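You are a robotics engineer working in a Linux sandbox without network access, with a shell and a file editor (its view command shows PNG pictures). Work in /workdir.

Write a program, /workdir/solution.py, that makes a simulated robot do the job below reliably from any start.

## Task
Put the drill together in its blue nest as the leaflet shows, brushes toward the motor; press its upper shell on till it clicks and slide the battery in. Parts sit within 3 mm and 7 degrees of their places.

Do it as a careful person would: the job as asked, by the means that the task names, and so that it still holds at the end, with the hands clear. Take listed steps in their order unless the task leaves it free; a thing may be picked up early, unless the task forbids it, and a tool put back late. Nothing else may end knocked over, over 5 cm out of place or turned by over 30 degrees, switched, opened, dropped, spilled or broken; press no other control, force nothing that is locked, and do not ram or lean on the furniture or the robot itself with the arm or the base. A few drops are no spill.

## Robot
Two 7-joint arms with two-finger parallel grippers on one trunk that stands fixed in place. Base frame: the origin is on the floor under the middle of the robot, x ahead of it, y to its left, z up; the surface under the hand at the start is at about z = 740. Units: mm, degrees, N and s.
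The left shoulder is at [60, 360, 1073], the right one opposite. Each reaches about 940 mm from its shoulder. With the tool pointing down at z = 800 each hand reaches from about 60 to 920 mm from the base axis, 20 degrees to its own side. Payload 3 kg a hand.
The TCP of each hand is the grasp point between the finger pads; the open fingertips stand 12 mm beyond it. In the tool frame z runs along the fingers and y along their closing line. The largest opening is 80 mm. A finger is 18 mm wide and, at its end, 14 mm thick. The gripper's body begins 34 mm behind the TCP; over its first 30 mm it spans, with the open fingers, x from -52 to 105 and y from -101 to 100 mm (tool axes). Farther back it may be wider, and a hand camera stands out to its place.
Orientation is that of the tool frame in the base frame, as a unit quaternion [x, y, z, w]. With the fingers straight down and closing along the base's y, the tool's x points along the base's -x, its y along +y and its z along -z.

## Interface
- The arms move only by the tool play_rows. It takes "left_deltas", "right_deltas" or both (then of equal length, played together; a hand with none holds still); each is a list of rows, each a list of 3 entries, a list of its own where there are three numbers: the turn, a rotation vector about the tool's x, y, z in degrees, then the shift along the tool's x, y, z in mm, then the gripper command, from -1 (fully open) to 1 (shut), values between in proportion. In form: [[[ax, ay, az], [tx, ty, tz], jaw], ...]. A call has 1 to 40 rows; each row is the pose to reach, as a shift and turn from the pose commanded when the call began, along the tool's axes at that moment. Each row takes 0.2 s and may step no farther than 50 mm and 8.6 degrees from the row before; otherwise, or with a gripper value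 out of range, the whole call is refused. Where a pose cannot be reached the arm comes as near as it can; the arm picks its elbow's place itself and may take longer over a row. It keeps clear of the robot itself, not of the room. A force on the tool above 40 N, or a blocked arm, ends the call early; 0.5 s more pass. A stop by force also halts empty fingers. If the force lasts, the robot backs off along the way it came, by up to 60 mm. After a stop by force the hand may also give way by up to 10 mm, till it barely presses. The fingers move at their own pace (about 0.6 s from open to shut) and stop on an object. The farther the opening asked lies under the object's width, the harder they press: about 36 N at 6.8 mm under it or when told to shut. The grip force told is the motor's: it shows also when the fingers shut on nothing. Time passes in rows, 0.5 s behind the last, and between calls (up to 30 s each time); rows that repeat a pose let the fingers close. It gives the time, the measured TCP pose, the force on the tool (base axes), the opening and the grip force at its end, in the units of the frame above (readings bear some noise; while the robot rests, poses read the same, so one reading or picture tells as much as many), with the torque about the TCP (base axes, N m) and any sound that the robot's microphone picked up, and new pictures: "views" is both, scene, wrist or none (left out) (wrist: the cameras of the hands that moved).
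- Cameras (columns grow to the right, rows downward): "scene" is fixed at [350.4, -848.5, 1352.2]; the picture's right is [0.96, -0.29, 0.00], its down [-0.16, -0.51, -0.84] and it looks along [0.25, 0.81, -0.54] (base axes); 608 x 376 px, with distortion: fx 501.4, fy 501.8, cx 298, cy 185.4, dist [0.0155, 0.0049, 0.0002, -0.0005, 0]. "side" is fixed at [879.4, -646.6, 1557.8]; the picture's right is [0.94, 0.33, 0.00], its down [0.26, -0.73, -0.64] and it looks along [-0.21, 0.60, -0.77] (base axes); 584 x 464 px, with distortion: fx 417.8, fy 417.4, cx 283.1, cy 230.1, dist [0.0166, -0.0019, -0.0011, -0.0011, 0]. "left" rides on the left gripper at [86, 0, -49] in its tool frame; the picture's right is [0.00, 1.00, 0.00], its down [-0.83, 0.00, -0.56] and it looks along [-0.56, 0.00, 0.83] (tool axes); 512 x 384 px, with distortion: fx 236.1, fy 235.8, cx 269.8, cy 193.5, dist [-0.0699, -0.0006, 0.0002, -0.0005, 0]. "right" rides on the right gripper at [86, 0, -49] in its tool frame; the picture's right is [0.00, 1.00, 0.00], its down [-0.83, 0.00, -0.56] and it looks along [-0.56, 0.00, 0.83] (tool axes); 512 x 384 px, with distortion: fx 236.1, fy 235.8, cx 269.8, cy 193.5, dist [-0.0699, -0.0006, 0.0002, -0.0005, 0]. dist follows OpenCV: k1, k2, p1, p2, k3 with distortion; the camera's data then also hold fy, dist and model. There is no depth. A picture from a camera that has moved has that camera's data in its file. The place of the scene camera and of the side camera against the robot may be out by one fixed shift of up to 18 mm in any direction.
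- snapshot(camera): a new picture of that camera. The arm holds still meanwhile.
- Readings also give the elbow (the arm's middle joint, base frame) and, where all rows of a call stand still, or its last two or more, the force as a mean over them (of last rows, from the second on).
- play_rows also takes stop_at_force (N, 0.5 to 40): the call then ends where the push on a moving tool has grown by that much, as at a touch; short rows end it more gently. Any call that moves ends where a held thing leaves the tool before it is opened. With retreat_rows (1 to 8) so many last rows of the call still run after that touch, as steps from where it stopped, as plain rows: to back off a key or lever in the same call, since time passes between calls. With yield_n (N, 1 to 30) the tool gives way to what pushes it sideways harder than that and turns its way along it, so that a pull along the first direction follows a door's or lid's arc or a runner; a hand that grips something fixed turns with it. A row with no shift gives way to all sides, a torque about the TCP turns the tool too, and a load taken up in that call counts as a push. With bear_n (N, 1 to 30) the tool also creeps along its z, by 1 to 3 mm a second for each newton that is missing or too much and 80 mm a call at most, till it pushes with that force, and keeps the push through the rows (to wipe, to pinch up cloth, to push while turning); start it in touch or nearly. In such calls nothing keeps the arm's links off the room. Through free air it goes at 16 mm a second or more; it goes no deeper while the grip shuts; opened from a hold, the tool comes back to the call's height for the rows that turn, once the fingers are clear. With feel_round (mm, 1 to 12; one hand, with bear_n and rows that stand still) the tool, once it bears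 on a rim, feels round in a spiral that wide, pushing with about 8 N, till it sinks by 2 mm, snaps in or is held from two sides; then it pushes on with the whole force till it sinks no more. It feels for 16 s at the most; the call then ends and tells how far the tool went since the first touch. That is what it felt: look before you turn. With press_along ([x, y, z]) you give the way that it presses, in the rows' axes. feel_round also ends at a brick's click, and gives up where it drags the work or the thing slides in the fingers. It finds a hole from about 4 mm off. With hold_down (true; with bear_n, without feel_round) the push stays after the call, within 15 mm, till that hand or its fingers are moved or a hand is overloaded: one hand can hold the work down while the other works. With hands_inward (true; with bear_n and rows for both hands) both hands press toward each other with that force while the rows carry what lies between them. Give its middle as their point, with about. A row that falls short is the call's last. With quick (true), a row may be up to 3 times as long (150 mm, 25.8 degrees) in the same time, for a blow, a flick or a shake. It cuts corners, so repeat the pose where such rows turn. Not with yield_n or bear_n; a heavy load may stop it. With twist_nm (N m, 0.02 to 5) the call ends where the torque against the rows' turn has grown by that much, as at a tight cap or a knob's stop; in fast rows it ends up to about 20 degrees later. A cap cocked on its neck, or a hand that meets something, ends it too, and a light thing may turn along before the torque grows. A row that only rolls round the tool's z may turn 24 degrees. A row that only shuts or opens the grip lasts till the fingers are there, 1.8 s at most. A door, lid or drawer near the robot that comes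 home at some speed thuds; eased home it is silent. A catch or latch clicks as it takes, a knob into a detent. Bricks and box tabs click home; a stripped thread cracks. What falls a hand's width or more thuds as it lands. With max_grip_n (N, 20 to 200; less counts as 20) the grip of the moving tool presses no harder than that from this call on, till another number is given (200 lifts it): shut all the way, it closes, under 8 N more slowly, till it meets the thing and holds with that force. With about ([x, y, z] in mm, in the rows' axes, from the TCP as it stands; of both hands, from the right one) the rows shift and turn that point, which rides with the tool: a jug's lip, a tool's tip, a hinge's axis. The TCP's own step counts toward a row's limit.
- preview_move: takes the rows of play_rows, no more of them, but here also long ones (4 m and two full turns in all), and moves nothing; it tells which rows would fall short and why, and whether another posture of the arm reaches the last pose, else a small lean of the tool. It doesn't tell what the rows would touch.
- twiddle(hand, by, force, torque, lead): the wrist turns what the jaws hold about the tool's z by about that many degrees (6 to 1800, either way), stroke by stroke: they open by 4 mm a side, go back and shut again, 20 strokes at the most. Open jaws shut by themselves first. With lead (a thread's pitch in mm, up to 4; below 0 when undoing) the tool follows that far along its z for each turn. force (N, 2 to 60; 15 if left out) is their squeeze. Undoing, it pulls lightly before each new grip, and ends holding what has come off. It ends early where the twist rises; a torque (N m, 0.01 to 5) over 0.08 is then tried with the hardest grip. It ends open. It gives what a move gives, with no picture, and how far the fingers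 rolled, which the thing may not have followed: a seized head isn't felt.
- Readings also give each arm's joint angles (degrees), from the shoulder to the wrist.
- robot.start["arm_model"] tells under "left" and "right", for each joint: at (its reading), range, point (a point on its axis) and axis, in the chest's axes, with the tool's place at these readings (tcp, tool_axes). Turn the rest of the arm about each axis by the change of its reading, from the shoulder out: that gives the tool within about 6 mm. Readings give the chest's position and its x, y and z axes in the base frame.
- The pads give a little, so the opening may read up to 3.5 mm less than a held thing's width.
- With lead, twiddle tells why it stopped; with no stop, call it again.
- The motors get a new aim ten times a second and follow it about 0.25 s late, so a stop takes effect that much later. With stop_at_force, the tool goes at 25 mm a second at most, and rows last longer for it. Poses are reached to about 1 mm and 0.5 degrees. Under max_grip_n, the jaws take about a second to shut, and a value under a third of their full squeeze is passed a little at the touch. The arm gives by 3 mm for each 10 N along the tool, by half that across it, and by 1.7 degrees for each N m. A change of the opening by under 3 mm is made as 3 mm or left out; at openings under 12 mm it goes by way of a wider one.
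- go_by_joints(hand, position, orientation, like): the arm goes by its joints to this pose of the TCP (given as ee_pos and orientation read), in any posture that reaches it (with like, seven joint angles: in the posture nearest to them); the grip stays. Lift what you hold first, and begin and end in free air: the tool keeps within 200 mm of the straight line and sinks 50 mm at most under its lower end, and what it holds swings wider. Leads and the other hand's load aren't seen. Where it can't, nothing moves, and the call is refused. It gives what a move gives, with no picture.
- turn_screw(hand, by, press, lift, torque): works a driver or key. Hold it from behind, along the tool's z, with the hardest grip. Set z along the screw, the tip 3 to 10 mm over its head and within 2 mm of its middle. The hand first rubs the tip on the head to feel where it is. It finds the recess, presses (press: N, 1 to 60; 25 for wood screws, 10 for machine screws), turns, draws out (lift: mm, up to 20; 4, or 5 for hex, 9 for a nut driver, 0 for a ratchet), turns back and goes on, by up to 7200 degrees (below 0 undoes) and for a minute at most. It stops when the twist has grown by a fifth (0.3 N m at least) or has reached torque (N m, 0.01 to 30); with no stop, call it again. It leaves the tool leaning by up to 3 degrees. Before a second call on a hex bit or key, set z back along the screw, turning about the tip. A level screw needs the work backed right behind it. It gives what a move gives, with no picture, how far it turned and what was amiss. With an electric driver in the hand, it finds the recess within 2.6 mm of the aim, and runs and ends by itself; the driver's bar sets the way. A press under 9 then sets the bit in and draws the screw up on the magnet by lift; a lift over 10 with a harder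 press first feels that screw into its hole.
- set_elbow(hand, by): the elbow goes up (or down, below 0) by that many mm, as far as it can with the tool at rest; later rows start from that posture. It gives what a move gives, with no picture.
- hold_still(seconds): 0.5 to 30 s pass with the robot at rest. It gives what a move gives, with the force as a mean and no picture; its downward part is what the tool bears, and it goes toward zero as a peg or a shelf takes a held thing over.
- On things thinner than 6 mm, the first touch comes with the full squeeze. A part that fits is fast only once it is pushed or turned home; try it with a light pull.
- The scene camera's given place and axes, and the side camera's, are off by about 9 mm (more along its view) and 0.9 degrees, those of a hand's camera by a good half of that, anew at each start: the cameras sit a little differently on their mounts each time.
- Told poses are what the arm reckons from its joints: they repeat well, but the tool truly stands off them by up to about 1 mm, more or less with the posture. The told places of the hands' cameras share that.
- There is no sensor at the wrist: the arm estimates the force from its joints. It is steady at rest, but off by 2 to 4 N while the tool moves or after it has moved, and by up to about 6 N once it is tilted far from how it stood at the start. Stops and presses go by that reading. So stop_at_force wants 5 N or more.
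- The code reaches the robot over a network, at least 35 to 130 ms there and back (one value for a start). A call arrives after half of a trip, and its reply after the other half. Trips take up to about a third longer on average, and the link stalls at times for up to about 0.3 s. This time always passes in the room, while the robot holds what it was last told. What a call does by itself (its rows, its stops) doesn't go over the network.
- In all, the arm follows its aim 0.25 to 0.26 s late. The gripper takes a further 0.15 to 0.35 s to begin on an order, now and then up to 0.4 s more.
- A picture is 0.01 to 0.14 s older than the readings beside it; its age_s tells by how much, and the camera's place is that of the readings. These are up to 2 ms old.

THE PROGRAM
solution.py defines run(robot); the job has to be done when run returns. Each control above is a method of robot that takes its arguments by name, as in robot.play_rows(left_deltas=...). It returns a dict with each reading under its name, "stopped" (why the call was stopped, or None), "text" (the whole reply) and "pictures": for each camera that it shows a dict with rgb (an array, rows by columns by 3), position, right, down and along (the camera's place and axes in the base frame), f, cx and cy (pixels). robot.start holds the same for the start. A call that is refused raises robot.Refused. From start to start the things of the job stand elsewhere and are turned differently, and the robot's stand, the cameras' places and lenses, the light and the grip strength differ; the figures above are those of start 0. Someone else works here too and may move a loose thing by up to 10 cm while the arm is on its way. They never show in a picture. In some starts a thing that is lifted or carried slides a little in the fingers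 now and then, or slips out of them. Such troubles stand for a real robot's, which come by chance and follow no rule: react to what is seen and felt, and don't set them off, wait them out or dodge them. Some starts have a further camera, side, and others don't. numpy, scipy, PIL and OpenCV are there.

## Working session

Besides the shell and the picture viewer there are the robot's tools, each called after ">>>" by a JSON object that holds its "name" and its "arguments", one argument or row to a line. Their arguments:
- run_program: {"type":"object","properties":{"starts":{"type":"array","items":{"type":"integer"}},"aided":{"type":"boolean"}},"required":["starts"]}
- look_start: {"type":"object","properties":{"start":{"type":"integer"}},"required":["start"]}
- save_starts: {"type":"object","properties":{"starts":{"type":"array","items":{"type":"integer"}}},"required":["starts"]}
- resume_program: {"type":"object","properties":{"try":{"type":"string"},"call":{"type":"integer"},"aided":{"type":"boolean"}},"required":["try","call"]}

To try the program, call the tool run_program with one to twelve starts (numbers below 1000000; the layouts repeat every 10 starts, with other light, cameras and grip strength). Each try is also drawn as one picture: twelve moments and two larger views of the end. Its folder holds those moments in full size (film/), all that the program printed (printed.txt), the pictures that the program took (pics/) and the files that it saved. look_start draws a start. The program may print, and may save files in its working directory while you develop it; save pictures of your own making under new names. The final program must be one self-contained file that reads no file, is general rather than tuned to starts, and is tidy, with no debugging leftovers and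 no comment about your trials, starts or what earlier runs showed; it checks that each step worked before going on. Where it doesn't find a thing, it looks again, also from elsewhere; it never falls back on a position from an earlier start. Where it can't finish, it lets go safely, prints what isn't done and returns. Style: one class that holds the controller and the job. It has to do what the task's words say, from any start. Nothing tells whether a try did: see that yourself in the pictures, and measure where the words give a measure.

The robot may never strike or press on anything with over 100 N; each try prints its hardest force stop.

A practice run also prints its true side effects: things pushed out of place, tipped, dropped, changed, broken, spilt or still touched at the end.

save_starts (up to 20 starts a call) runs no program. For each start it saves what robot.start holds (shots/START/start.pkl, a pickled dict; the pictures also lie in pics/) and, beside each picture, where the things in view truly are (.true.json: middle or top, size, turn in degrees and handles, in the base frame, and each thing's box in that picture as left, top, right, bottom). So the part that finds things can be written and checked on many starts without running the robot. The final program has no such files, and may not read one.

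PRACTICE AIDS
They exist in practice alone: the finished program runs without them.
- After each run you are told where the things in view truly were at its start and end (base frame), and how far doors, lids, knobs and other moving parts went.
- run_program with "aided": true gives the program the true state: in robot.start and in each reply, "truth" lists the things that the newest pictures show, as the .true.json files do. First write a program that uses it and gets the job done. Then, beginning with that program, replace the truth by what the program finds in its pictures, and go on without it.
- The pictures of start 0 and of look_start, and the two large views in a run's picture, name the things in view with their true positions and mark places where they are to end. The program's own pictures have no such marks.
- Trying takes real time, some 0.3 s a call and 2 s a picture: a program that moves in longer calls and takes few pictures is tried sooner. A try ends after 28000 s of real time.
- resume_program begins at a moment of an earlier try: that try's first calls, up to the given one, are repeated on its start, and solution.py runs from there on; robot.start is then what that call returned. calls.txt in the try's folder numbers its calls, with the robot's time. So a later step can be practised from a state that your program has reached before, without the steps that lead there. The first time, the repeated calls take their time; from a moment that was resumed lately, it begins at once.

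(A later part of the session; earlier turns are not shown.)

```bash
cd /workdir && ls && wc -l src/*.py && cat src/e_job.py
```

```text
dev
pics
runs
shots
solution.py
src
start0
  231 src/a_geom.py
  204 src/b_models.py
  178 src/c_vision.py
  212 src/d_search.py
  717 src/e_job.py
 1542 total

# ---------------------------------------------------------------- the job

DOWN = np.diag([-1.0, 1.0, -1.0, 1.0])
CRUISE = TABLE + 92
TIP = 11.5
FIELD = (305, 372)
BOLDEST_FIRST = ["upper shell", "battery", "gear unit", "motor", "trigger switch", "control board", "capacitor",
                 "speed slide", "terminal block", "dust filter", "reversing lever", "brush holder", "belt clip",
                 "work light"]
SIDESTEPS = [(0, 0), (0, 0), (1, 0), (-1, 0), (0, 1), (0, -1), (1, 1), (-1, -1), (1, -1), (-1, 1)]


def tool_pose(stance):
    """The tool's pose from its position and the yaw, tilt and roll away from straight down."""
    return pose(stance[:3], *stance[3:]) @ DOWN


def at_cruise(tool):
    return raised(tool, max(0, CRUISE - tool[2, 3]))


def between_fingers(body, tool):
    """The limits, along the closing line, of what lies between the fingers; the tool is in the shape's frame."""
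    x, y, z = apply(inverse(tool), body.points).T
    y = np.r_[0, y[(abs(x) < 9.5) & (z < TIP)]]
    return y.min(), y.max()


class DrillJob:
    """Drives both arms and builds the drill. A step that goes wrong raises RuntimeError."""

    def __init__(self, robot):
        self.robot, self.reading = robot, robot.start
        self.palm, self.finger = hand_parts()
        self.table = thing(shape([block("table", (0, 1400), 1200, (-40, 0))], 400), pose((0, 0, TABLE)))
        self.sketch, self.shell, self.plate = (thing(body(), None) for body in (nest_sketch, lower_shell, nest_plate))
        self.parts = [Record(kind=sort, shape=sort.shape, seat=seat, pose=None, home=False, lost=True, failed=[])
                      for sort in kinds() for seat in sort.seats]
        self.lid, self.battery = self.parts[-2:]
        self.cards, self.latched = [], False
        self.hands = [Record(name="right", side=-1), Record(name="left", side=1)]
        for hand in self.hands:
            hand.shoulder = np.add(self.reading["chest position"], (60, 360 * hand.side, 0))
            hand.aim, hand.gap, hand.load, hand.white = self.tool(hand), 80.0, None, np.array([155.0, 150, 136])
            hand.camera = hand.mount = inverse(hand.aim) @ camera_pose(self.reading["pictures"][hand.name])
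            hand.posture, hand.first_view = self.read(hand, "joint angles"), self.view(hand)

    # ------------------------------------------------------------ sensing

    def read(self, hand, name):
        return np.array(self.reading[f"{hand.name}_{name}"], float)

    def tool(self, hand):
        turn = Rotation.from_quat(self.read(hand, "orientation")).as_rotvec(degrees=True)
        return nudge(np.r_[self.read(hand, "ee_pos"), turn])

    def fingers(self, tool, gap):
        return [thing(self.finger, tool @ pose((0, s * gap / 2, 0), 90 - 90 * s)) for s in SIDES]

    def view(self, hand):
        """The hand's picture of the last reply."""
        picture = self.reading["pictures"][hand.name]
        hand.white = table_colour(picture["rgb"], hand.white)
        view = straighten(picture, hand.white)
        view.tool = camera_pose(picture) @ inverse(hand.mount)
        view.tool[:3, 3] = self.read(hand, "ee_pos")
        view.pose = view.tool @ hand.camera
        view.near = self.fingers(view.tool, self.read(hand, "finger_gap"))
        return view

    def things(self, but=None):
        """Everything that is known to stand on the table."""
        absent = [hand.load for hand in self.hands] + [but]
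        return [item for item in [self.shell, self.plate] + self.cards + self.parts
                if item.pose is not None and all(item is not other for other in absent)]

    def around(self, item):
        """What may hide a thing or lie behind it."""
        return [self.table] + [other for other in self.things(item)
                               if length(middle(other) - middle(item)) < other.shape.radius + item.shape.radius + 60]

    def take_note(self, hand):
        """Follow what the last reply tells of the shell's catch and of the hand's load."""
        heard = str(self.reading.get("heard"))
        snap, pop = max(heard.rfind("snap"), heard.rfind("click")), heard.rfind("pop")
        if snap != pop:
            self.latched = snap > pop
        part = hand.load
        if part and self.read(hand, "finger_gap") < part.width - 3:
            hand.load, hand.aim = None, self.tool(hand)
            part.pose, part.lost = hand.aim @ part.hold, True
            part.pose[2, 3] = TABLE
            raise RuntimeError(f"the {part.kind.name} slipped out of the fingers")

    # ------------------------------------------------------------ moving

    def stance(self, hand, tool):
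        """Position, yaw, tilt and roll of a tool pose, with the yaw nearest the middle of the wrist's range."""
        yaw, tilt, roll = Rotation.from_matrix((tool @ DOWN)[:3, :3]).as_euler("ZYX", degrees=True)
        easy = self.easy_yaw(hand, tool[:3, 3])
        return np.r_[tool[:3, 3], easy + wrap(yaw - easy), tilt, roll]

    def easy_yaw(self, hand, place):
        x, y, _ = place - hand.shoulder
        return np.degrees(np.arctan2(y, x)) - 45 * hand.side

    def slack(self, hand, tool):
        """How far a pose lies within the arm's reach and the wrist's turn."""
        x, y, z = apply(inverse(tool), hand.shoulder)
        stretch = np.hypot(np.hypot(x, y) - 88, z + 207)
        turn = abs(self.stance(hand, tool)[3] - self.easy_yaw(hand, tool[:3, 3]))
        return min(710 - stretch, stretch - 300, 152 - turn)

    def room(self, tool, gap, part=None, most=8.0, load=None):
        """How far a hand and its load stay from everything but the part that it handles."""
        others = self.things(part)
        movers = [thing(self.palm, tool)] + self.fingers(tool, gap)
        movers += [thing(load.shape, tool @ load.hold)] if load else []
        for item, margin in zip(movers, (3, 0, 0, 0)):
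            floor = apply(item.pose, item.shape.corners)[:, 2].min() - TABLE
            most = distance(item, others, min(floor, most + margin)) - margin
        return most

    def path(self, hand, tools, step, turn=7.5):
        """Poses along straight lines from each tool pose to the next."""
        stances, poses = [self.stance(hand, tool) for tool in tools], []
        for first, last in zip(stances, stances[1:]):
            count = int(max(length(last[:3] - first[:3]) / step, length(last[3:] - first[3:]) / turn)) + 1
            poses += [tool_pose(stance) for stance in np.linspace(first, last, count + 1)[1:]]
        return poses

    def rows(self, hand, tools):
        steps = [six(inverse(hand.aim) @ tool) for tool in tools]
        return {hand.name + "_deltas": [[step[3:].tolist(), step[:3].tolist(), 1 - hand.gap / 40] for step in steps]}

    def play(self, hand, tools, look=False, **options):
        """Play tool poses as rows; tells whether they ran to their end."""
        tools = tools + tools[-1:] * look
        for first in range(0, len(tools), 40):
            batch, views = tools[first:first + 40], "wrist" if look and first + 40 >= len(tools) else "none"
            self.reading = self.robot.play_rows(views=views, **self.rows(hand, batch), **options)
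            hand.aim, miss = batch[-1], six(inverse(batch[-1]) @ self.tool(hand))
            trace("play", hand, options, miss, self.reading)  # dev
            self.take_note(hand)
            if self.reading["stopped"] or (not options and length(miss[:3]) > 12):
                hand.aim = self.tool(hand)
                return False
        return True

    def move(self, hand, *tools, step=35.0, look=False):
        """Go through free air along straight lines; with look, returns the view from the end."""
        if not self.play(hand, self.path(hand, (hand.aim,) + tools, step), look):
            raise RuntimeError(f"the {hand.name} arm stopped short: {self.reading['stopped']}")
        return self.view(hand) if look else None

    def feel(self, hand, tool, step, force=7, look=False):
        """Go to a pose, stopping at a touch; tells whether it got there."""
        return self.play(hand, self.path(hand, (hand.aim, tool), step), look, stop_at_force=force)

    def settle(self, hand, point, goal, tolerance, way=(0, 0, 0)):
        """Correct what the joints' friction leaves, till a point that rides on the tool is at its goal.

        With a way, the tool creeps along it, and only the miss across it counts.
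        """
        for _ in range(6):
            miss = goal - apply(self.tool(hand), point)
            miss -= np.multiply(way, miss @ way)
            if length(miss) < tolerance:
                return
            self.play(hand, [pose(0.7 * miss + np.multiply(way, 0.4)) @ hand.aim])

    def ease(self, hand):
        """Take back a push: aim at where the tool is."""
        self.move(hand, pose(self.tool(hand)[:3, 3] - hand.aim[:3, 3]) @ hand.aim)

    def set_gap(self, hand, gap, look=False):
        hand.gap = float(np.clip(gap, 0, 80))
        self.play(hand, [hand.aim] * 4, look)

    def prepare(self, hand):
        """Get the other arm out of the way, and this one out of a posture that has wound itself up."""
        self.park(self.hands[hand is self.hands[0]])
        if not hand.load and abs(self.read(hand, "joint angles")[2]) > 45:
            self.park(hand)

    def travel(self, hand, goal, look=False):
        self.prepare(hand)
        return self.cross(hand, goal, look)

    def cross(self, hand, goal, look=False):
        """Rise, cross over by a free way and come down on the goal."""
        start, end = at_cruise(hand.aim), at_cruise(goal)
        ways = [[start, end]]
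        for shift in [pose((0, 0, 30))] + [pose((-back, 0, back / 2)) for back in (60, 130, 200)]:
            ways += [[start, shift @ start, end], [start, shift @ end, end], [start, shift @ start, shift @ end, end]]
        hub = np.array([540, 100 * hand.side, CRUISE + 70])
        ways.append([start] + [pose(hub - tool[:3, 3]) @ tool for tool in (start, end)] + [end])
        least = min(4, *(self.room(tool, hand.gap, load=hand.load) - 1 for tool in (start, end)))
        reach = min(0, self.slack(hand, start)) - 4
        for way in ways:
            if all(self.slack(hand, tool) > reach and self.room(tool, hand.gap, load=hand.load) > least
                   for tool in self.path(hand, way, 20)[:-1]):
                return self.move(hand, *way, goal, look=look)
        raise RuntimeError(f"no free way for the {hand.name} hand")

    def park(self, hand):
        """Lift a hand high over the other arm's way, in the arm's first posture."""
        spot = [660, 330 * hand.side, TABLE + 540]
        if length(hand.aim[:3, 3] - spot) < 20:
            return
        if hand.aim[2, 3] < TABLE + 270:
            self.cross(hand, tool_pose([560, 200 * hand.side, TABLE + 280, 0, 0, 0]))
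        self.reading = self.robot.go_by_joints(hand=hand.name, position=spot, orientation=[0, 1, 0, 0],
                                               like=hand.posture.tolist())
        trace("note", "parked", hand.name, self.read(hand, "joint angles"), self.reading["stopped"])  # dev
        hand.aim = self.tool(hand)

    def peer(self, hand, place, yaw=0):
        """The view from over a place, shifted as far as reach and room demand."""
        for back in sorted(range(-150, 400, 15), key=abs):
            tool = tool_pose([*(place + back * unit(hand.shoulder - place) * (1, 1, 0)), yaw, 0, 0])
            if self.slack(hand, tool) > 5 and self.room(tool, 80, most=20) > 15:
                self.move(hand, at_cruise(hand.aim))
                hand.gap = 80.0
                return self.travel(hand, tool, look=True)
        raise RuntimeError("no place to look from")

    def peer_round(self, hand, place, height, turns):
        """Views from over a place with the hand turned in several ways."""
        place = np.r_[place[:2], TABLE + height]
        return [self.peer(hand, place, self.easy_yaw(hand, place) + turn) for turn in turns]

    def overlook(self, hand, tool, point):
        """The view of a point from as steeply above as may be, with the hand turned as for the tool pose."""
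        for shift in (60, 40, 20, 0, -20):
            spot = at_cruise(pose(-shift * unit(tool[:3, 0] * (1, 1, 0))) @ tool)
            _, down, depth = apply(inverse(spot @ hand.camera), point)
            if down > -0.55 * depth and self.slack(hand, spot) > 0 and self.room(spot, hand.gap, load=hand.load) > 4:
                return self.travel(hand, spot, look=True)
        return self.travel(hand, at_cruise(tool), look=True)

    # ------------------------------------------------------------ finding things

    def find_nest(self):
        body, views = self.sketch.shape, [hand.first_view for hand in self.hands]
        for hand in [None] + self.hands:
            if hand:
                views.append(self.peer(hand, np.array([480, 200 * hand.side, TABLE + 330])))
            found = identify(body, [evidence(view, []) for view in views],
                             grid(np.array([620, 0, TABLE + body.middle[2]]), (220, 360), 15),
                             yawed(np.eye(3), range(0, 360, 10)), [self.table], 15, 4)
            if found and found.score > 0.2:
                self.sketch.pose = self.shell.pose = self.plate.pose = found.pose
                return
        raise RuntimeError("the nest is not in sight")

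    def overview(self, hand):
        """Views of the hand's side of the table."""
        return [self.peer(hand, self.shell.pose[:3, 3] + (x, y * hand.side, 150))
                for x, y in ((-88, 90), (87, 90), (87, 300), (-88, 300), (-263, 300), (-263, 90))]

    def calibrate_hand(self, hand):
        """Find where the camera truly sits, from turned views of the nest; returns the overview it took."""
        centre, sketch = middle(self.sketch), self.sketch
        turned = self.peer_round(hand, centre, 115, -hand.side * np.array([120, 40, -40, -120]))
        seen = [polish(sketch.shape, [evidence(view, [])], centre, sketch.pose[:3, :3], [], 14, 3) for view in turned]
        (place, shift), *_ = np.linalg.lstsq([[1, -view.tool[:2, 0] @ [1, 1j]] for view in turned],
                                             [(item or sketch).pose[:2, 3] @ [1, 1j] for item in seen], rcond=None)
        self.shell.pose = self.plate.pose = pose((place.real, place.imag, TABLE), heading(self.shell.pose))
        overview = self.overview(hand)
        hand.camera = calibrate(turned + overview, pose((shift.real, -shift.imag, 0)) @ hand.mount,
                                [self.shell, self.plate], [self.table])
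        trace("calib", hand, self, turned + overview, shift)  # dev
        return overview

    def survey(self):
        """Find the nest, the leaflets beside it and the parts."""
        self.find_nest()
        views = [view for hand in self.hands for view in self.calibrate_hand(hand)]
< truncated lines 295-448 >
... list(product((-20, 20), (-22, 0, 22)))):
            yield [Record(cost=abs(tilt) / 4 + 2 * grip.weight, start=part.pose @ pose(yaw=spin), grip=grip,
                          reach=pivot(grip.tool[:3, 3], yaw=twist) @ grip.tool @ pivot((0, 0, 5), roll=roll),
                          down=part.kind.downs[0])
                   for (roll, twist), tilt, spin in product(askew, (0, 12, -12, 24, -22, 35, 45),
                                                            range(0, 180, max(part.kind.symmetry, 30)))
                   for grip in self.grips(part, tilt)]

    def tipping_takes(self, part):
        """Takes of a fallen part from which the wrist can tip it upright, or from its head on to its side."""
        body, now, takes = part.shape, -part.pose[2, :3], []
        downs = part.kind.downs[:1] if now[2] < 0.7 else part.kind.downs[1:5]
        for down, tilt, depth in product(downs, (55, 60, 65, 70, 78), (1, 4, 10, 24)):
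            side = unit(now - down * (now @ down))
            tool = pose()
            tool[:3, :3] = np.c_[-side, np.cross(side, down), -down] @ tool_pose([0, 0, 0, 0, tilt, 0])[:3, :3]
            corner = body.middle + down * ((body.corners @ down).min() + depth - body.middle @ down)
            corner = corner + side * min((body.corners @ side).max() - body.middle @ side, 12)
            corner = corner - now * max(0, corner @ now + 2 - (body.corners @ now).max())
            tool[:3, 3] = corner - tool[:3, :3] @ (9, 0, TIP)
            low, high = between_fingers(body, tool)
            grip = Record(tool=tool @ pose((0, (low + high) / 2, 0)), width=high - low)
            if grip.width > 5:
                takes.append(Record(cost=abs(tilt - 65) / 5 + 4 / depth, start=part.pose, grip=grip, reach=grip.tool,
                                    down=down))
        yield takes

    def free_spots(self, part):
        """Places with room about them to set a part down, the handiest first."""
        handy = np.array([520, 0, TABLE])
        spots = grid(handy, (100, 260), 20)
        room = self.elbow_room(spots, part, part.shape.radius + 35) - part.shape.radius
        order = np.argsort(length(spots - handy) - 8 * room)
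        return list(spots[order[room[order] > 5][:8]])

    def relay_plans(self, part):
        """Ways to bring a part to a better place or attitude; a fallen one may be set on the upper shell."""
        upright, spots = part.pose[2, 2] > 0.9, self.free_spots(part)
        if not upright and part.shape.radius < 40 and not self.lid.lost:
            spots = spots[:2] + [apply(self.lid.pose, point) for point in ((16, 0, 24), (10, -32, 24))]
        for takes in self.leaning_takes(part) if upright else self.tipping_takes(part):
            plans = []
            for hand, take in product(self.hands, takes):
                wide = max(take.grip.width, 2 * max(np.abs(between_fingers(part.shape, take.reach))))
                cost, gap = self.access(hand, part, take.start @ take.reach, wide)
                if gap:
                    plans.append(Record(**dict(vars(take), cost=take.cost + cost), part=part, hand=hand, gap=gap,
                                        release=take.grip.width + 6, final=False))
            for plan in sorted(plans, key=lambda plan: plan.cost)[:5 if upright else 40]:
                landing = levelling(plan.start[:3, :3] @ plan.down) @ plan.start[:3, :3]
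                for spot, turn in product(spots, yawed(landing, (0, 45, -45, 90, -90, 135, -135, 180))):
                    plan.goal = standing(part.shape, spot, turn)
                    if self.access(plan.hand, part, plan.goal @ plan.grip.tool, plan.grip.width)[0] < 5 and (
                            not upright or any(onward.cost < 25 for onward in self.direct_plans(part, plan.goal))):
                        yield plan

    def in_reach(self, plan):
        """Whether the robot says that the arm can follow a plan."""
        hand, take, put = plan.hand, plan.start @ plan.reach, plan.goal @ plan.grip.tool
        self.prepare(hand)
        way = [hand.aim, at_cruise(take), take, at_cruise(take), at_cruise(put), put]
        reply = self.robot.preview_move(**self.rows(hand, self.path(hand, way, 250, 30)[:40]))
        if "short" in reply["text"]: trace("note", "preview", hand.name, self.stance(hand, take), self.stance(hand, put), reply["text"][:200])  # dev
        return "fall short" not in reply["text"]

    def choose_plan(self, part):
        """The next move toward seating a part, which may be to clear a neighbour out of the way."""
        direct = self.direct_plans(part, part.pose) if part.pose[2, 2] > 0.9 else []
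        loose = [other for other in self.parts if other is not part and not other.home and not other.lost]
        near = [other for other in loose if distance(part, [other], 60) < 60]
        near.sort(key=lambda other: distance(part, [other], 60))
        doubtful = None
        for plans in [direct[:4]] + [islice(self.relay_plans(mover), 24) for mover in [part] + near]:
            for plan in plans:
                if self.in_reach(plan):
                    return plan
                doubtful = doubtful or Record(**vars(plan))
        if not doubtful:
            part.lost = True
            raise RuntimeError(f"there is no way to take the {part.kind.name}")
        return doubtful

    # ------------------------------------------------------------ handling

    def pick(self, plan):
        part, hand = plan.part, plan.hand
        part.pose, hand.gap = plan.start, plan.gap
        views = [self.overlook(hand, part.pose @ plan.reach, middle(part))]
        self.recognise(part, views)
        tool, top = part.pose @ plan.reach, apply(part.pose, part.shape.corners)[:, 2].max()
        views.append(self.move(hand, at_cruise(tool), raised(tool, top + 22 - tool[2, 3]), look=True))
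        self.recognise(part, views)
        if not self.feel(hand, part.pose @ plan.reach, 5, look=True):
            raise RuntimeError(f"the fingers met something on the way to the {part.kind.name}")
        views.append(self.view(hand))
        self.recognise(part, views)
        up = abs(part.pose[2, :3])
        spins = part.kind.symmetry < 90 and up[2] > 0.9
        fit = refine(part, views, self.around(part), np.r_[2 - 1.3 * up, 0.1 + 4 * up * (not spins)])
        trace("fit", "before grip", part, views[1:], fit, self, six(inverse(self.tool(hand)) @ part.pose @ plan.reach))  # dev
        place = (part.pose @ plan.reach)[:3, 3]
        self.settle(hand, np.zeros(3), place, 1.2)
        self.set_gap(hand, 0)
        part.width = self.read(hand, "finger_gap")
        if not plan.grip.width - 4 < part.width < (plan.grip.width + 2 if plan.final else plan.gap - 2):
            part.lost = True
            self.set_gap(hand, plan.gap)
            raise RuntimeError(f"the fingers did not close on the {part.kind.name}")
        part.hold = pose(apply(inverse(self.tool(hand)), place) * (1, 0, 1)) @ inverse(plan.grip.tool)
        hand.load = part
        self.set_gap(hand, 0, True); self.inspect_hold(hand, self.view(hand), True)  # dev
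        self.move(hand, raised(hand.aim, 15), step=5)

    def inspect_hold(self, hand, view, dry=False):
        part = hand.load
        part.pose = view.tool @ part.hold
        seen = thing(part.shape, part.pose)  # dev
        fit = refine(seen, [view], self.around(part), (2, 2, 2, 4, 4, 4), (7, 4, 2.5, 1.5, 1.5))  # dev
        trace("fit", "in hand free", seen, [view], fit, self, six(inverse(view.tool) @ seen.pose @ inverse(part.hold)))  # dev
        if dry: return  # dev
        seen = thing(part.shape, part.pose)
        refine(seen, [view], self.around(part), np.r_[0.5 * abs(part.hold[1, :3]) + (0, 0, 2), 0.3, 0.3, 0.5])
        shift = six(inverse(view.tool) @ seen.pose @ inverse(part.hold))
        part.hold = pose((0, 0.6 * shift[1], 0)) @ part.hold
        view.near.append(thing(part.shape, part.pose))

    def let_go(self, hand, gap):
        """Open the fingers and rise from the part; returns the view from before rising."""
        self.ease(hand)
        part, hand.load = hand.load, None
        part.pose = self.tool(hand) @ part.hold
        self.set_gap(hand, max(gap, 13), look=True)
        view = self.view(hand)
        self.move(hand, raised(hand.aim, 28), step=7)
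        return view

    def set_down(self, hand, goal):
        part, tool = hand.load, goal @ inverse(hand.load.hold)
        self.travel(hand, raised(tool, 10))
        self.feel(hand, raised(tool, -1), 1.5, 6)
        self.let_go(hand, part.width + 7)
        part.pose = goal

    def push_in(self, hand, goal):
        """Push the held part along its last straight stretch; tells whether it got to the goal."""
        part = hand.load
        way = goal[:3, :3] @ -unit(part.kind.back)

        def rest():
            return (goal[:3, 3] - apply(self.tool(hand), part.hold[:3, 3])) @ way

        self.move(hand, goal @ pose(part.kind.back) @ inverse(part.hold))
        self.settle(hand, part.hold[:3, 3], goal[:3, 3], 0.4, way)
        trace("note", "over", six(inverse(goal) @ self.tool(hand) @ part.hold))  # dev
        beyond = 5 if part is self.battery else 1.5 * (part.kind.entry[2, 3] == 0)
        self.feel(hand, pose(way * (rest() + beyond)) @ hand.aim, 1.2, 9)
        trace("note", "down", part.kind.name, six(inverse(goal) @ self.tool(hand) @ part.hold))  # dev
        if part is self.battery and rest() < 20:
            self.feel(hand, pose(way * (rest() + 7)) @ hand.aim, 1.2, 20)
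            trace("note", "slid", six(inverse(goal) @ self.tool(hand) @ part.hold))  # dev
        if rest() < 3:
            return True
        self.move(hand, pose(way * (rest() - length(part.kind.back))) @ hand.aim, step=5)
        return False

    def seat(self, plan):
        """Bring the held part to its place, trying a little aside where it catches, and let go of it."""
        part, hand = plan.part, plan.hand

        def entry():
            return self.shell.pose @ part.seat @ part.kind.entry

        def hover():
            return raised(entry() @ pose(part.kind.back) @ inverse(part.hold), 3)

        views = [self.overlook(hand, hover(), entry()[:3, 3])]
        self.inspect_hold(hand, views[0])
        self.measure_shell(views)
        self.move(hand, at_cruise(hover()))
        for sidestep in SIDESTEPS:
            views.append(self.move(hand, hover(), step=20, look=True))
            self.inspect_hold(hand, views[-1])
            self.measure_shell(views)
            if self.push_in(hand, entry() @ pose(1.1 * np.insert(sidestep, abs(part.kind.back).argmax(), 0))):
                break
            views = []
        else:
            raise RuntimeError(f"the {part.kind.name} does not go in")
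        if part.kind.lean:
            self.feel(hand, hand.aim @ part.hold @ pivot((0, 0, 5), roll=part.kind.lean) @ inverse(part.hold), 0.5, 9)
        if part is self.lid:
            self.feel(hand, raised(hand.aim, -11), 0.8, 28)
        views = [self.let_go(hand, plan.release)]
        views.append(self.overlook(hand, at_cruise(hover()) if part.kind.lean else hand.aim, middle(part)))
        part.home = self.is_seated(part, views)
        if not part.home:
            views = self.peer_round(hand, middle(part), 100, (-90, 0, 90))
            self.measure_shell(views)
            part.home = self.is_seated(part, views)
        if not part.home:
            part.lost = True
            raise RuntimeError(f"the {part.kind.name} does not sit in its place")

    def press_lid(self):
        """Press on the upper shell with shut fingers till its catch is heard."""
        hand = self.hands[0]
        for point in ((10, -35), (0, 0), (19, -85)):
            if not self.latched:
                tool = self.lid.pose @ tool_pose([*point, 24 + TIP + 6, 90, 0, 0])
                hand.gap = 0.0
                self.travel(hand, tool)
                self.feel(hand, raised(tool, -20), 0.8, 32)
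                self.move(hand, raised(tool, 20))
        if not self.latched:
            raise RuntimeError("the upper shell does not click")

    # ------------------------------------------------------------ the steps

    def advance(self, part):
        """Make one move toward seating a part."""
        if part.lost:
            self.relocate(part)
        plan = self.choose_plan(part)
        trace("plan", plan, self)  # dev
        hand = plan.hand
        if plan.final and (part is self.lid or part is self.battery):
            views = self.peer_round(hand, middle(self.shell), 112, (-80, 0, 80))
            self.measure_shell(views)
            [self.is_seated(other, views) for other in self.parts if other.home]  # dev
        try:
            self.pick(plan)
            if plan.final:
                self.seat(plan)
            else:
                self.set_down(hand, plan.goal)
        except (RuntimeError, self.robot.Refused):
            plan.part.failed.append((hand.name, plan.start @ plan.reach))
            if hand.load:
                self.put_back(hand, plan.start @ plan.reach @ hand.load.hold if not plan.final else plan.start)
            raise

    def put_back(self, hand, frame):
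        """Set the held part down where it came from or, failing that, gently on what is beneath it."""
        try:
            self.set_down(hand, frame)
        except (RuntimeError, self.robot.Refused):
            if hand.load:
                hand.load.lost = True
                self.feel(hand, raised(hand.aim, TABLE + TIP - hand.aim[2, 3]), 3, 6)
                self.let_go(hand, hand.load.width + 10)

    def persist(self, step, is_done, attempts):
        """Repeat a step till it has worked; tells whether it has."""
        for _ in range(attempts):
            if is_done():
                break
            try:
                step()
            except (RuntimeError, self.robot.Refused) as trouble:
                print(f"Setback: {trouble}.")
        return is_done()

    def assemble(self):
        if not self.persist(self.survey, lambda: not all(part.lost for part in self.parts), 2):
            return
        for part in self.parts:
            trace("checkpoint", self)  # dev
            if not self.persist(lambda: self.advance(part), lambda: part.home, 12):
                return
            if self.lid.home and not self.persist(self.press_lid, lambda: self.latched, 2):
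                return

    def run(self):
        self.assemble()
        trace("checkpoint", self)  # dev
        for hand in self.hands:
            self.persist(lambda: self.park(hand), lambda: hand.aim[2, 3] > TABLE + 500, 2)
        undone = [f"the {part.kind.name} is not in its place" for part in self.parts if not part.home]
        undone += ["the upper shell has not clicked"] * (self.lid.home and not self.latched)
        print("Not done: " + "; ".join(undone) + "." if undone else "The drill is together.")


def run(robot):
    DrillJob(robot).run()
```

```bash
cd /workdir && sed -n 292,452p src/e_job.py
```

```text
            found = self.search(part, atlas, spots[self.elbow_room(spots, part, 3) >= 3], part.kind.downs[:1])
            if found and found.score > 0.1:
                part.pose, part.lost = found.pose, False
                for maps in atlas:
                    maps.free &= ~cover(maps.view, [part])

    def elbow_room(self, spots, part, most):
        """How far spots on the table lie from everything but a part; no more than most is told."""
        room = np.full(len(spots), float(most))
        for item in self.things(part):
            near = np.flatnonzero(length(spots - middle(item)) < item.shape.radius + most + 10)
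            room[near] = np.minimum(room[near],
                                    clearance(item.shape, apply(inverse(item.pose), spots[near] + (0, 0, 5))))
        return room

    def search(self, part, atlas, spots, downs):
        """The best match of a part that rests over one of the spots with one of the directions down."""
        body, matches = part.shape, []
        for down in downs:
            upright = down[2] == -1
            yaws = np.arange(0, part.kind.symmetry if upright else 360, 15 if body.radius > 40 else 22.5)
            height = (body.corners @ down).max() - body.middle @ down
            found = identify(body, atlas, spots + (0, 0, height), yawed(levelling(down), yaws),
                             [self.shell, self.plate, self.table], max(4, body.radius / 9))
            trace("found", part, found, down)  # dev
            if found:
                matches.append((found.score + 0.03 * upright, found))
        return max(matches, key=lambda match: match[0], default=(0, None))[1]

    def rummage(self, part, views, centre, reach, least):
        """Search views for a part in any attitude, also on what stands at the centre; tells whether it is found."""
        others = [other for other in self.parts if other is not part and not other.lost]
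        beneath = np.r_[centre[:2], TABLE + 12][None]
        hidden = [other for other in others if clearance(other.shape, apply(inverse(other.pose), beneath)) > 0]
        spots, eye = grid(np.r_[centre[:2], TABLE], reach, max(4, part.shape.radius / 9)), centre + (0, 0, 1e4)
        share = cast([self.table, self.plate, self.shell] + others, eye, spots)[0]
        spots[:, 2] = eye[2] + np.minimum(share, 1) * (TABLE - eye[2])
        found = self.search(part, [evidence(view, hidden + self.cards) for view in views], spots, part.kind.downs)
        if found and found.score > least:
            part.pose = found.pose
            return True
        return False

    def relocate(self, part):
        """Look for a part round where it was last seen, then all over the table."""
        def nearer_hand():
            return min(self.hands, key=lambda hand: length(hand.shoulder - middle(part)) + 100 * hand.side)

        for widely in (False, True)[part.pose is None:]:
            if widely:
                centre, reach = self.shell.pose[:3, 3] - (45, 0, 0), np.add(FIELD, 50)
                views = [view for hand in self.hands for view in self.overview(hand)]
            else:
                centre, reach = middle(part), 140
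                views = [self.peer(nearer_hand(), np.r_[centre[:2] + offset, TABLE + 160])
                         for offset in ((-60, -70), (-60, 70), (70, 70), (70, -70))]
            if self.rummage(part, views, centre, reach, 0.1):
                views = self.peer_round(nearer_hand(), middle(part), 95, (-100, 0, 100))
                if self.rummage(part, views, middle(part), 13, 0.17):
                    part.lost = False
                    return
        raise RuntimeError(f"the {part.kind.name} is not to be found")

    def recognise(self, part, views):
        """Fit a part near its believed pose, trying the quarter turns in which it may look alike."""
        atlas, scene = [evidence(view, []) for view in views], self.around(part)
        alike = part.shape.radius < 20 and part.pose[2, 2] > 0.9
        turns = yawed(part.pose[:3, :3], range(0, part.kind.symmetry if alike else 1, 90))
        found = [polish(part.shape, atlas, middle(part), turn, scene, 3, 9) for turn in turns]
        best = max(filter(None, found), key=lambda item: item.score, default=None)
        newest = best and scores(atlas[-1], part.shape, middle(best)[None], best.pose[None, :3, :3]).item()
        trace("recognise", part, found, newest)  # dev
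        if not best or best.score < 0.17 or newest < 0.05:
            part.lost = True
            raise RuntimeError(f"the {part.kind.name} is not where it was")
        if part.kind.symmetry < 90 and alike:
            best.pose = centred(part.shape, middle(best), part.pose[:3, :3])
        turned = length(six(inverse(part.pose) @ best.pose)[3:]) > 20
        part.pose = best.pose
        if turned:
            raise RuntimeError(f"the {part.kind.name} stands otherwise than it seemed")

    def measure_shell(self, views):
        """Follow the shell, which has some play in its nest."""
        top, seat = (self.lid, self.lid.seat) if self.lid.home else (self.shell, np.eye(4))
        before = self.shell.pose  # dev
        fit = refine(top, views, self.around(top), (1, 1, 0.7, 0.15, 0.15, 0.4))
        frame = top.pose @ inverse(seat)
        self.shell.pose = pose(frame[:3, 3], heading(frame))
        trace("fit", "shell", top, views, fit, self, six(inverse(before) @ self.shell.pose))  # dev
        for part in self.parts:
            if part.home:
                part.pose = self.shell.pose @ part.seat

    def is_seated(self, part, views):
        """Whether views show a part at its place in the shell."""
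        seat = part.pose = self.shell.pose @ part.seat
        seen = thing(part.shape, seat)
        fit = refine(seen, views, self.around(part), (2, 2, 2, 4, 4, 4))
        error = six(inverse(seat) @ seen.pose)
        trace("fit", "seated " + part.kind.name, seen, views, fit, self, error)  # dev
        turn = length(error[3:5] if part.kind.symmetry < 90 else error[3:])
        return fit[0] > 0.2 and length(middle(seen) - middle(part)) < 3.5 and turn < 11

    # ------------------------------------------------------------ planning

    def grips(self, part, tilt=0):
        """Ways to hold an upright part: the tool's pose in the part's frame, the width and a weight against it."""
        rise = TIP * (np.cos(np.radians(tilt)) - 1) + 9 * abs(np.sin(np.radians(tilt)))
        return [Record(tool=tool_pose([x, y, z + rise, direction + flip, tilt, 0]), width=width, weight=weight)
                for (x, y, z, direction, width, weight), flip in product(part.kind.grips, (-90, 90))]

    def access(self, hand, part, tool, width):
        """The cost of a tool pose at a part, infinite where it can't be taken, and the opening to use."""
        slack = min(self.slack(hand, tool), self.slack(hand, at_cruise(tool)))
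        for play in (13, 9, 6) if slack > 0 else ():
            room = self.room(tool, width + play, part, 3) if width + play <= 80 else 0
            if room > 1:
                astray = abs(apply(tool, self.palm.corners)[:, 1] - self.shell.pose[1, 3]).max() - FIELD[1]
                failures = sum(name == hand.name and length(six(inverse(other) @ tool)) < 10
                               for name, other in part.failed)
                return (13 - play + 2 * (3 - room) + max(0, 30 - slack) / 4 + max(0, astray) / 8 + 6 * failures,
                        width + play)
        return np.inf, None

    def direct_plans(self, part, frame):
        """The ways to take a part from an upright pose straight to its seat, the best first."""
        plans, entry = [], self.shell.pose @ part.seat @ part.kind.entry
        for hand, grip in product(self.hands, self.grips(part)):
            cost, release = self.access(hand, part, entry @ grip.tool, grip.width)
            for spin in range(0, 360, part.kind.symmetry) if release else ():
                start = frame @ pose(yaw=spin)
                price, gap = self.access(hand, part, start @ grip.tool, grip.width)
                if gap:
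                    plans.append(Record(cost=cost + price + 6 * grip.weight + (hand.side > 0), part=part, hand=hand,
                                        start=start, reach=grip.tool, gap=gap, grip=grip, goal=entry,
                                        release=release, final=True))
        return sorted(plans, key=lambda plan: plan.cost)

    def leaning_takes(self, part):
        """Takes of an upright part, from plain to awkward; it lines up with the fingers as they close."""
        for askew in ([(0, 0)], [(0, s * 18) for s in SIDES], [(s * 12, 0) for s in SIDES],
                      [(0, s * 33) for s in SIDES], list(product((-20, 20), (-22, 0, 22)))):
            yield [Record(cost=abs(tilt) / 4 + 2 * grip.weight, start=part.pose @ pose(yaw=spin), grip=grip,
                          reach=pivot(grip.tool[:3, 3], yaw=twist) @ grip.tool @ pivot((0, 0, 5), roll=roll),
                          down=part.kind.downs[0])
                   for (roll, twist), tilt, spin in product(askew, (0, 12, -12, 24, -22, 35, 45),
                                                            range(0, 180, max(part.kind.symmetry, 30)))
                   for grip in self.grips(part, tilt)]

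    def tipping_takes(self, part):
        """Takes of a fallen part from which the wrist can tip it upright, or from its head on to its side."""
        body, now, takes = part.shape, -part.pose[2, :3], []
        downs = part.kind.downs[:1] if now[2] < 0.7 else part.kind.downs[1:5]
        for down, tilt, depth in product(downs, (55, 60, 65, 70, 78), (1, 4, 10, 24)):
            side = unit(now - down * (now @ down))
            tool = pose()
            tool[:3, :3] = np.c_[-side, np.cross(side, down), -down] @ tool_pose([0, 0, 0, 0, tilt, 0])[:3, :3]
            corner = body.middle + down * ((body.corners @ down).min() + depth - body.middle @ down)
            corner = corner + side * min((body.corners @ side).max() - body.middle @ side, 12)
            corner = corner - now * max(0, corner @ now + 2 - (body.corners @ now).max())
```

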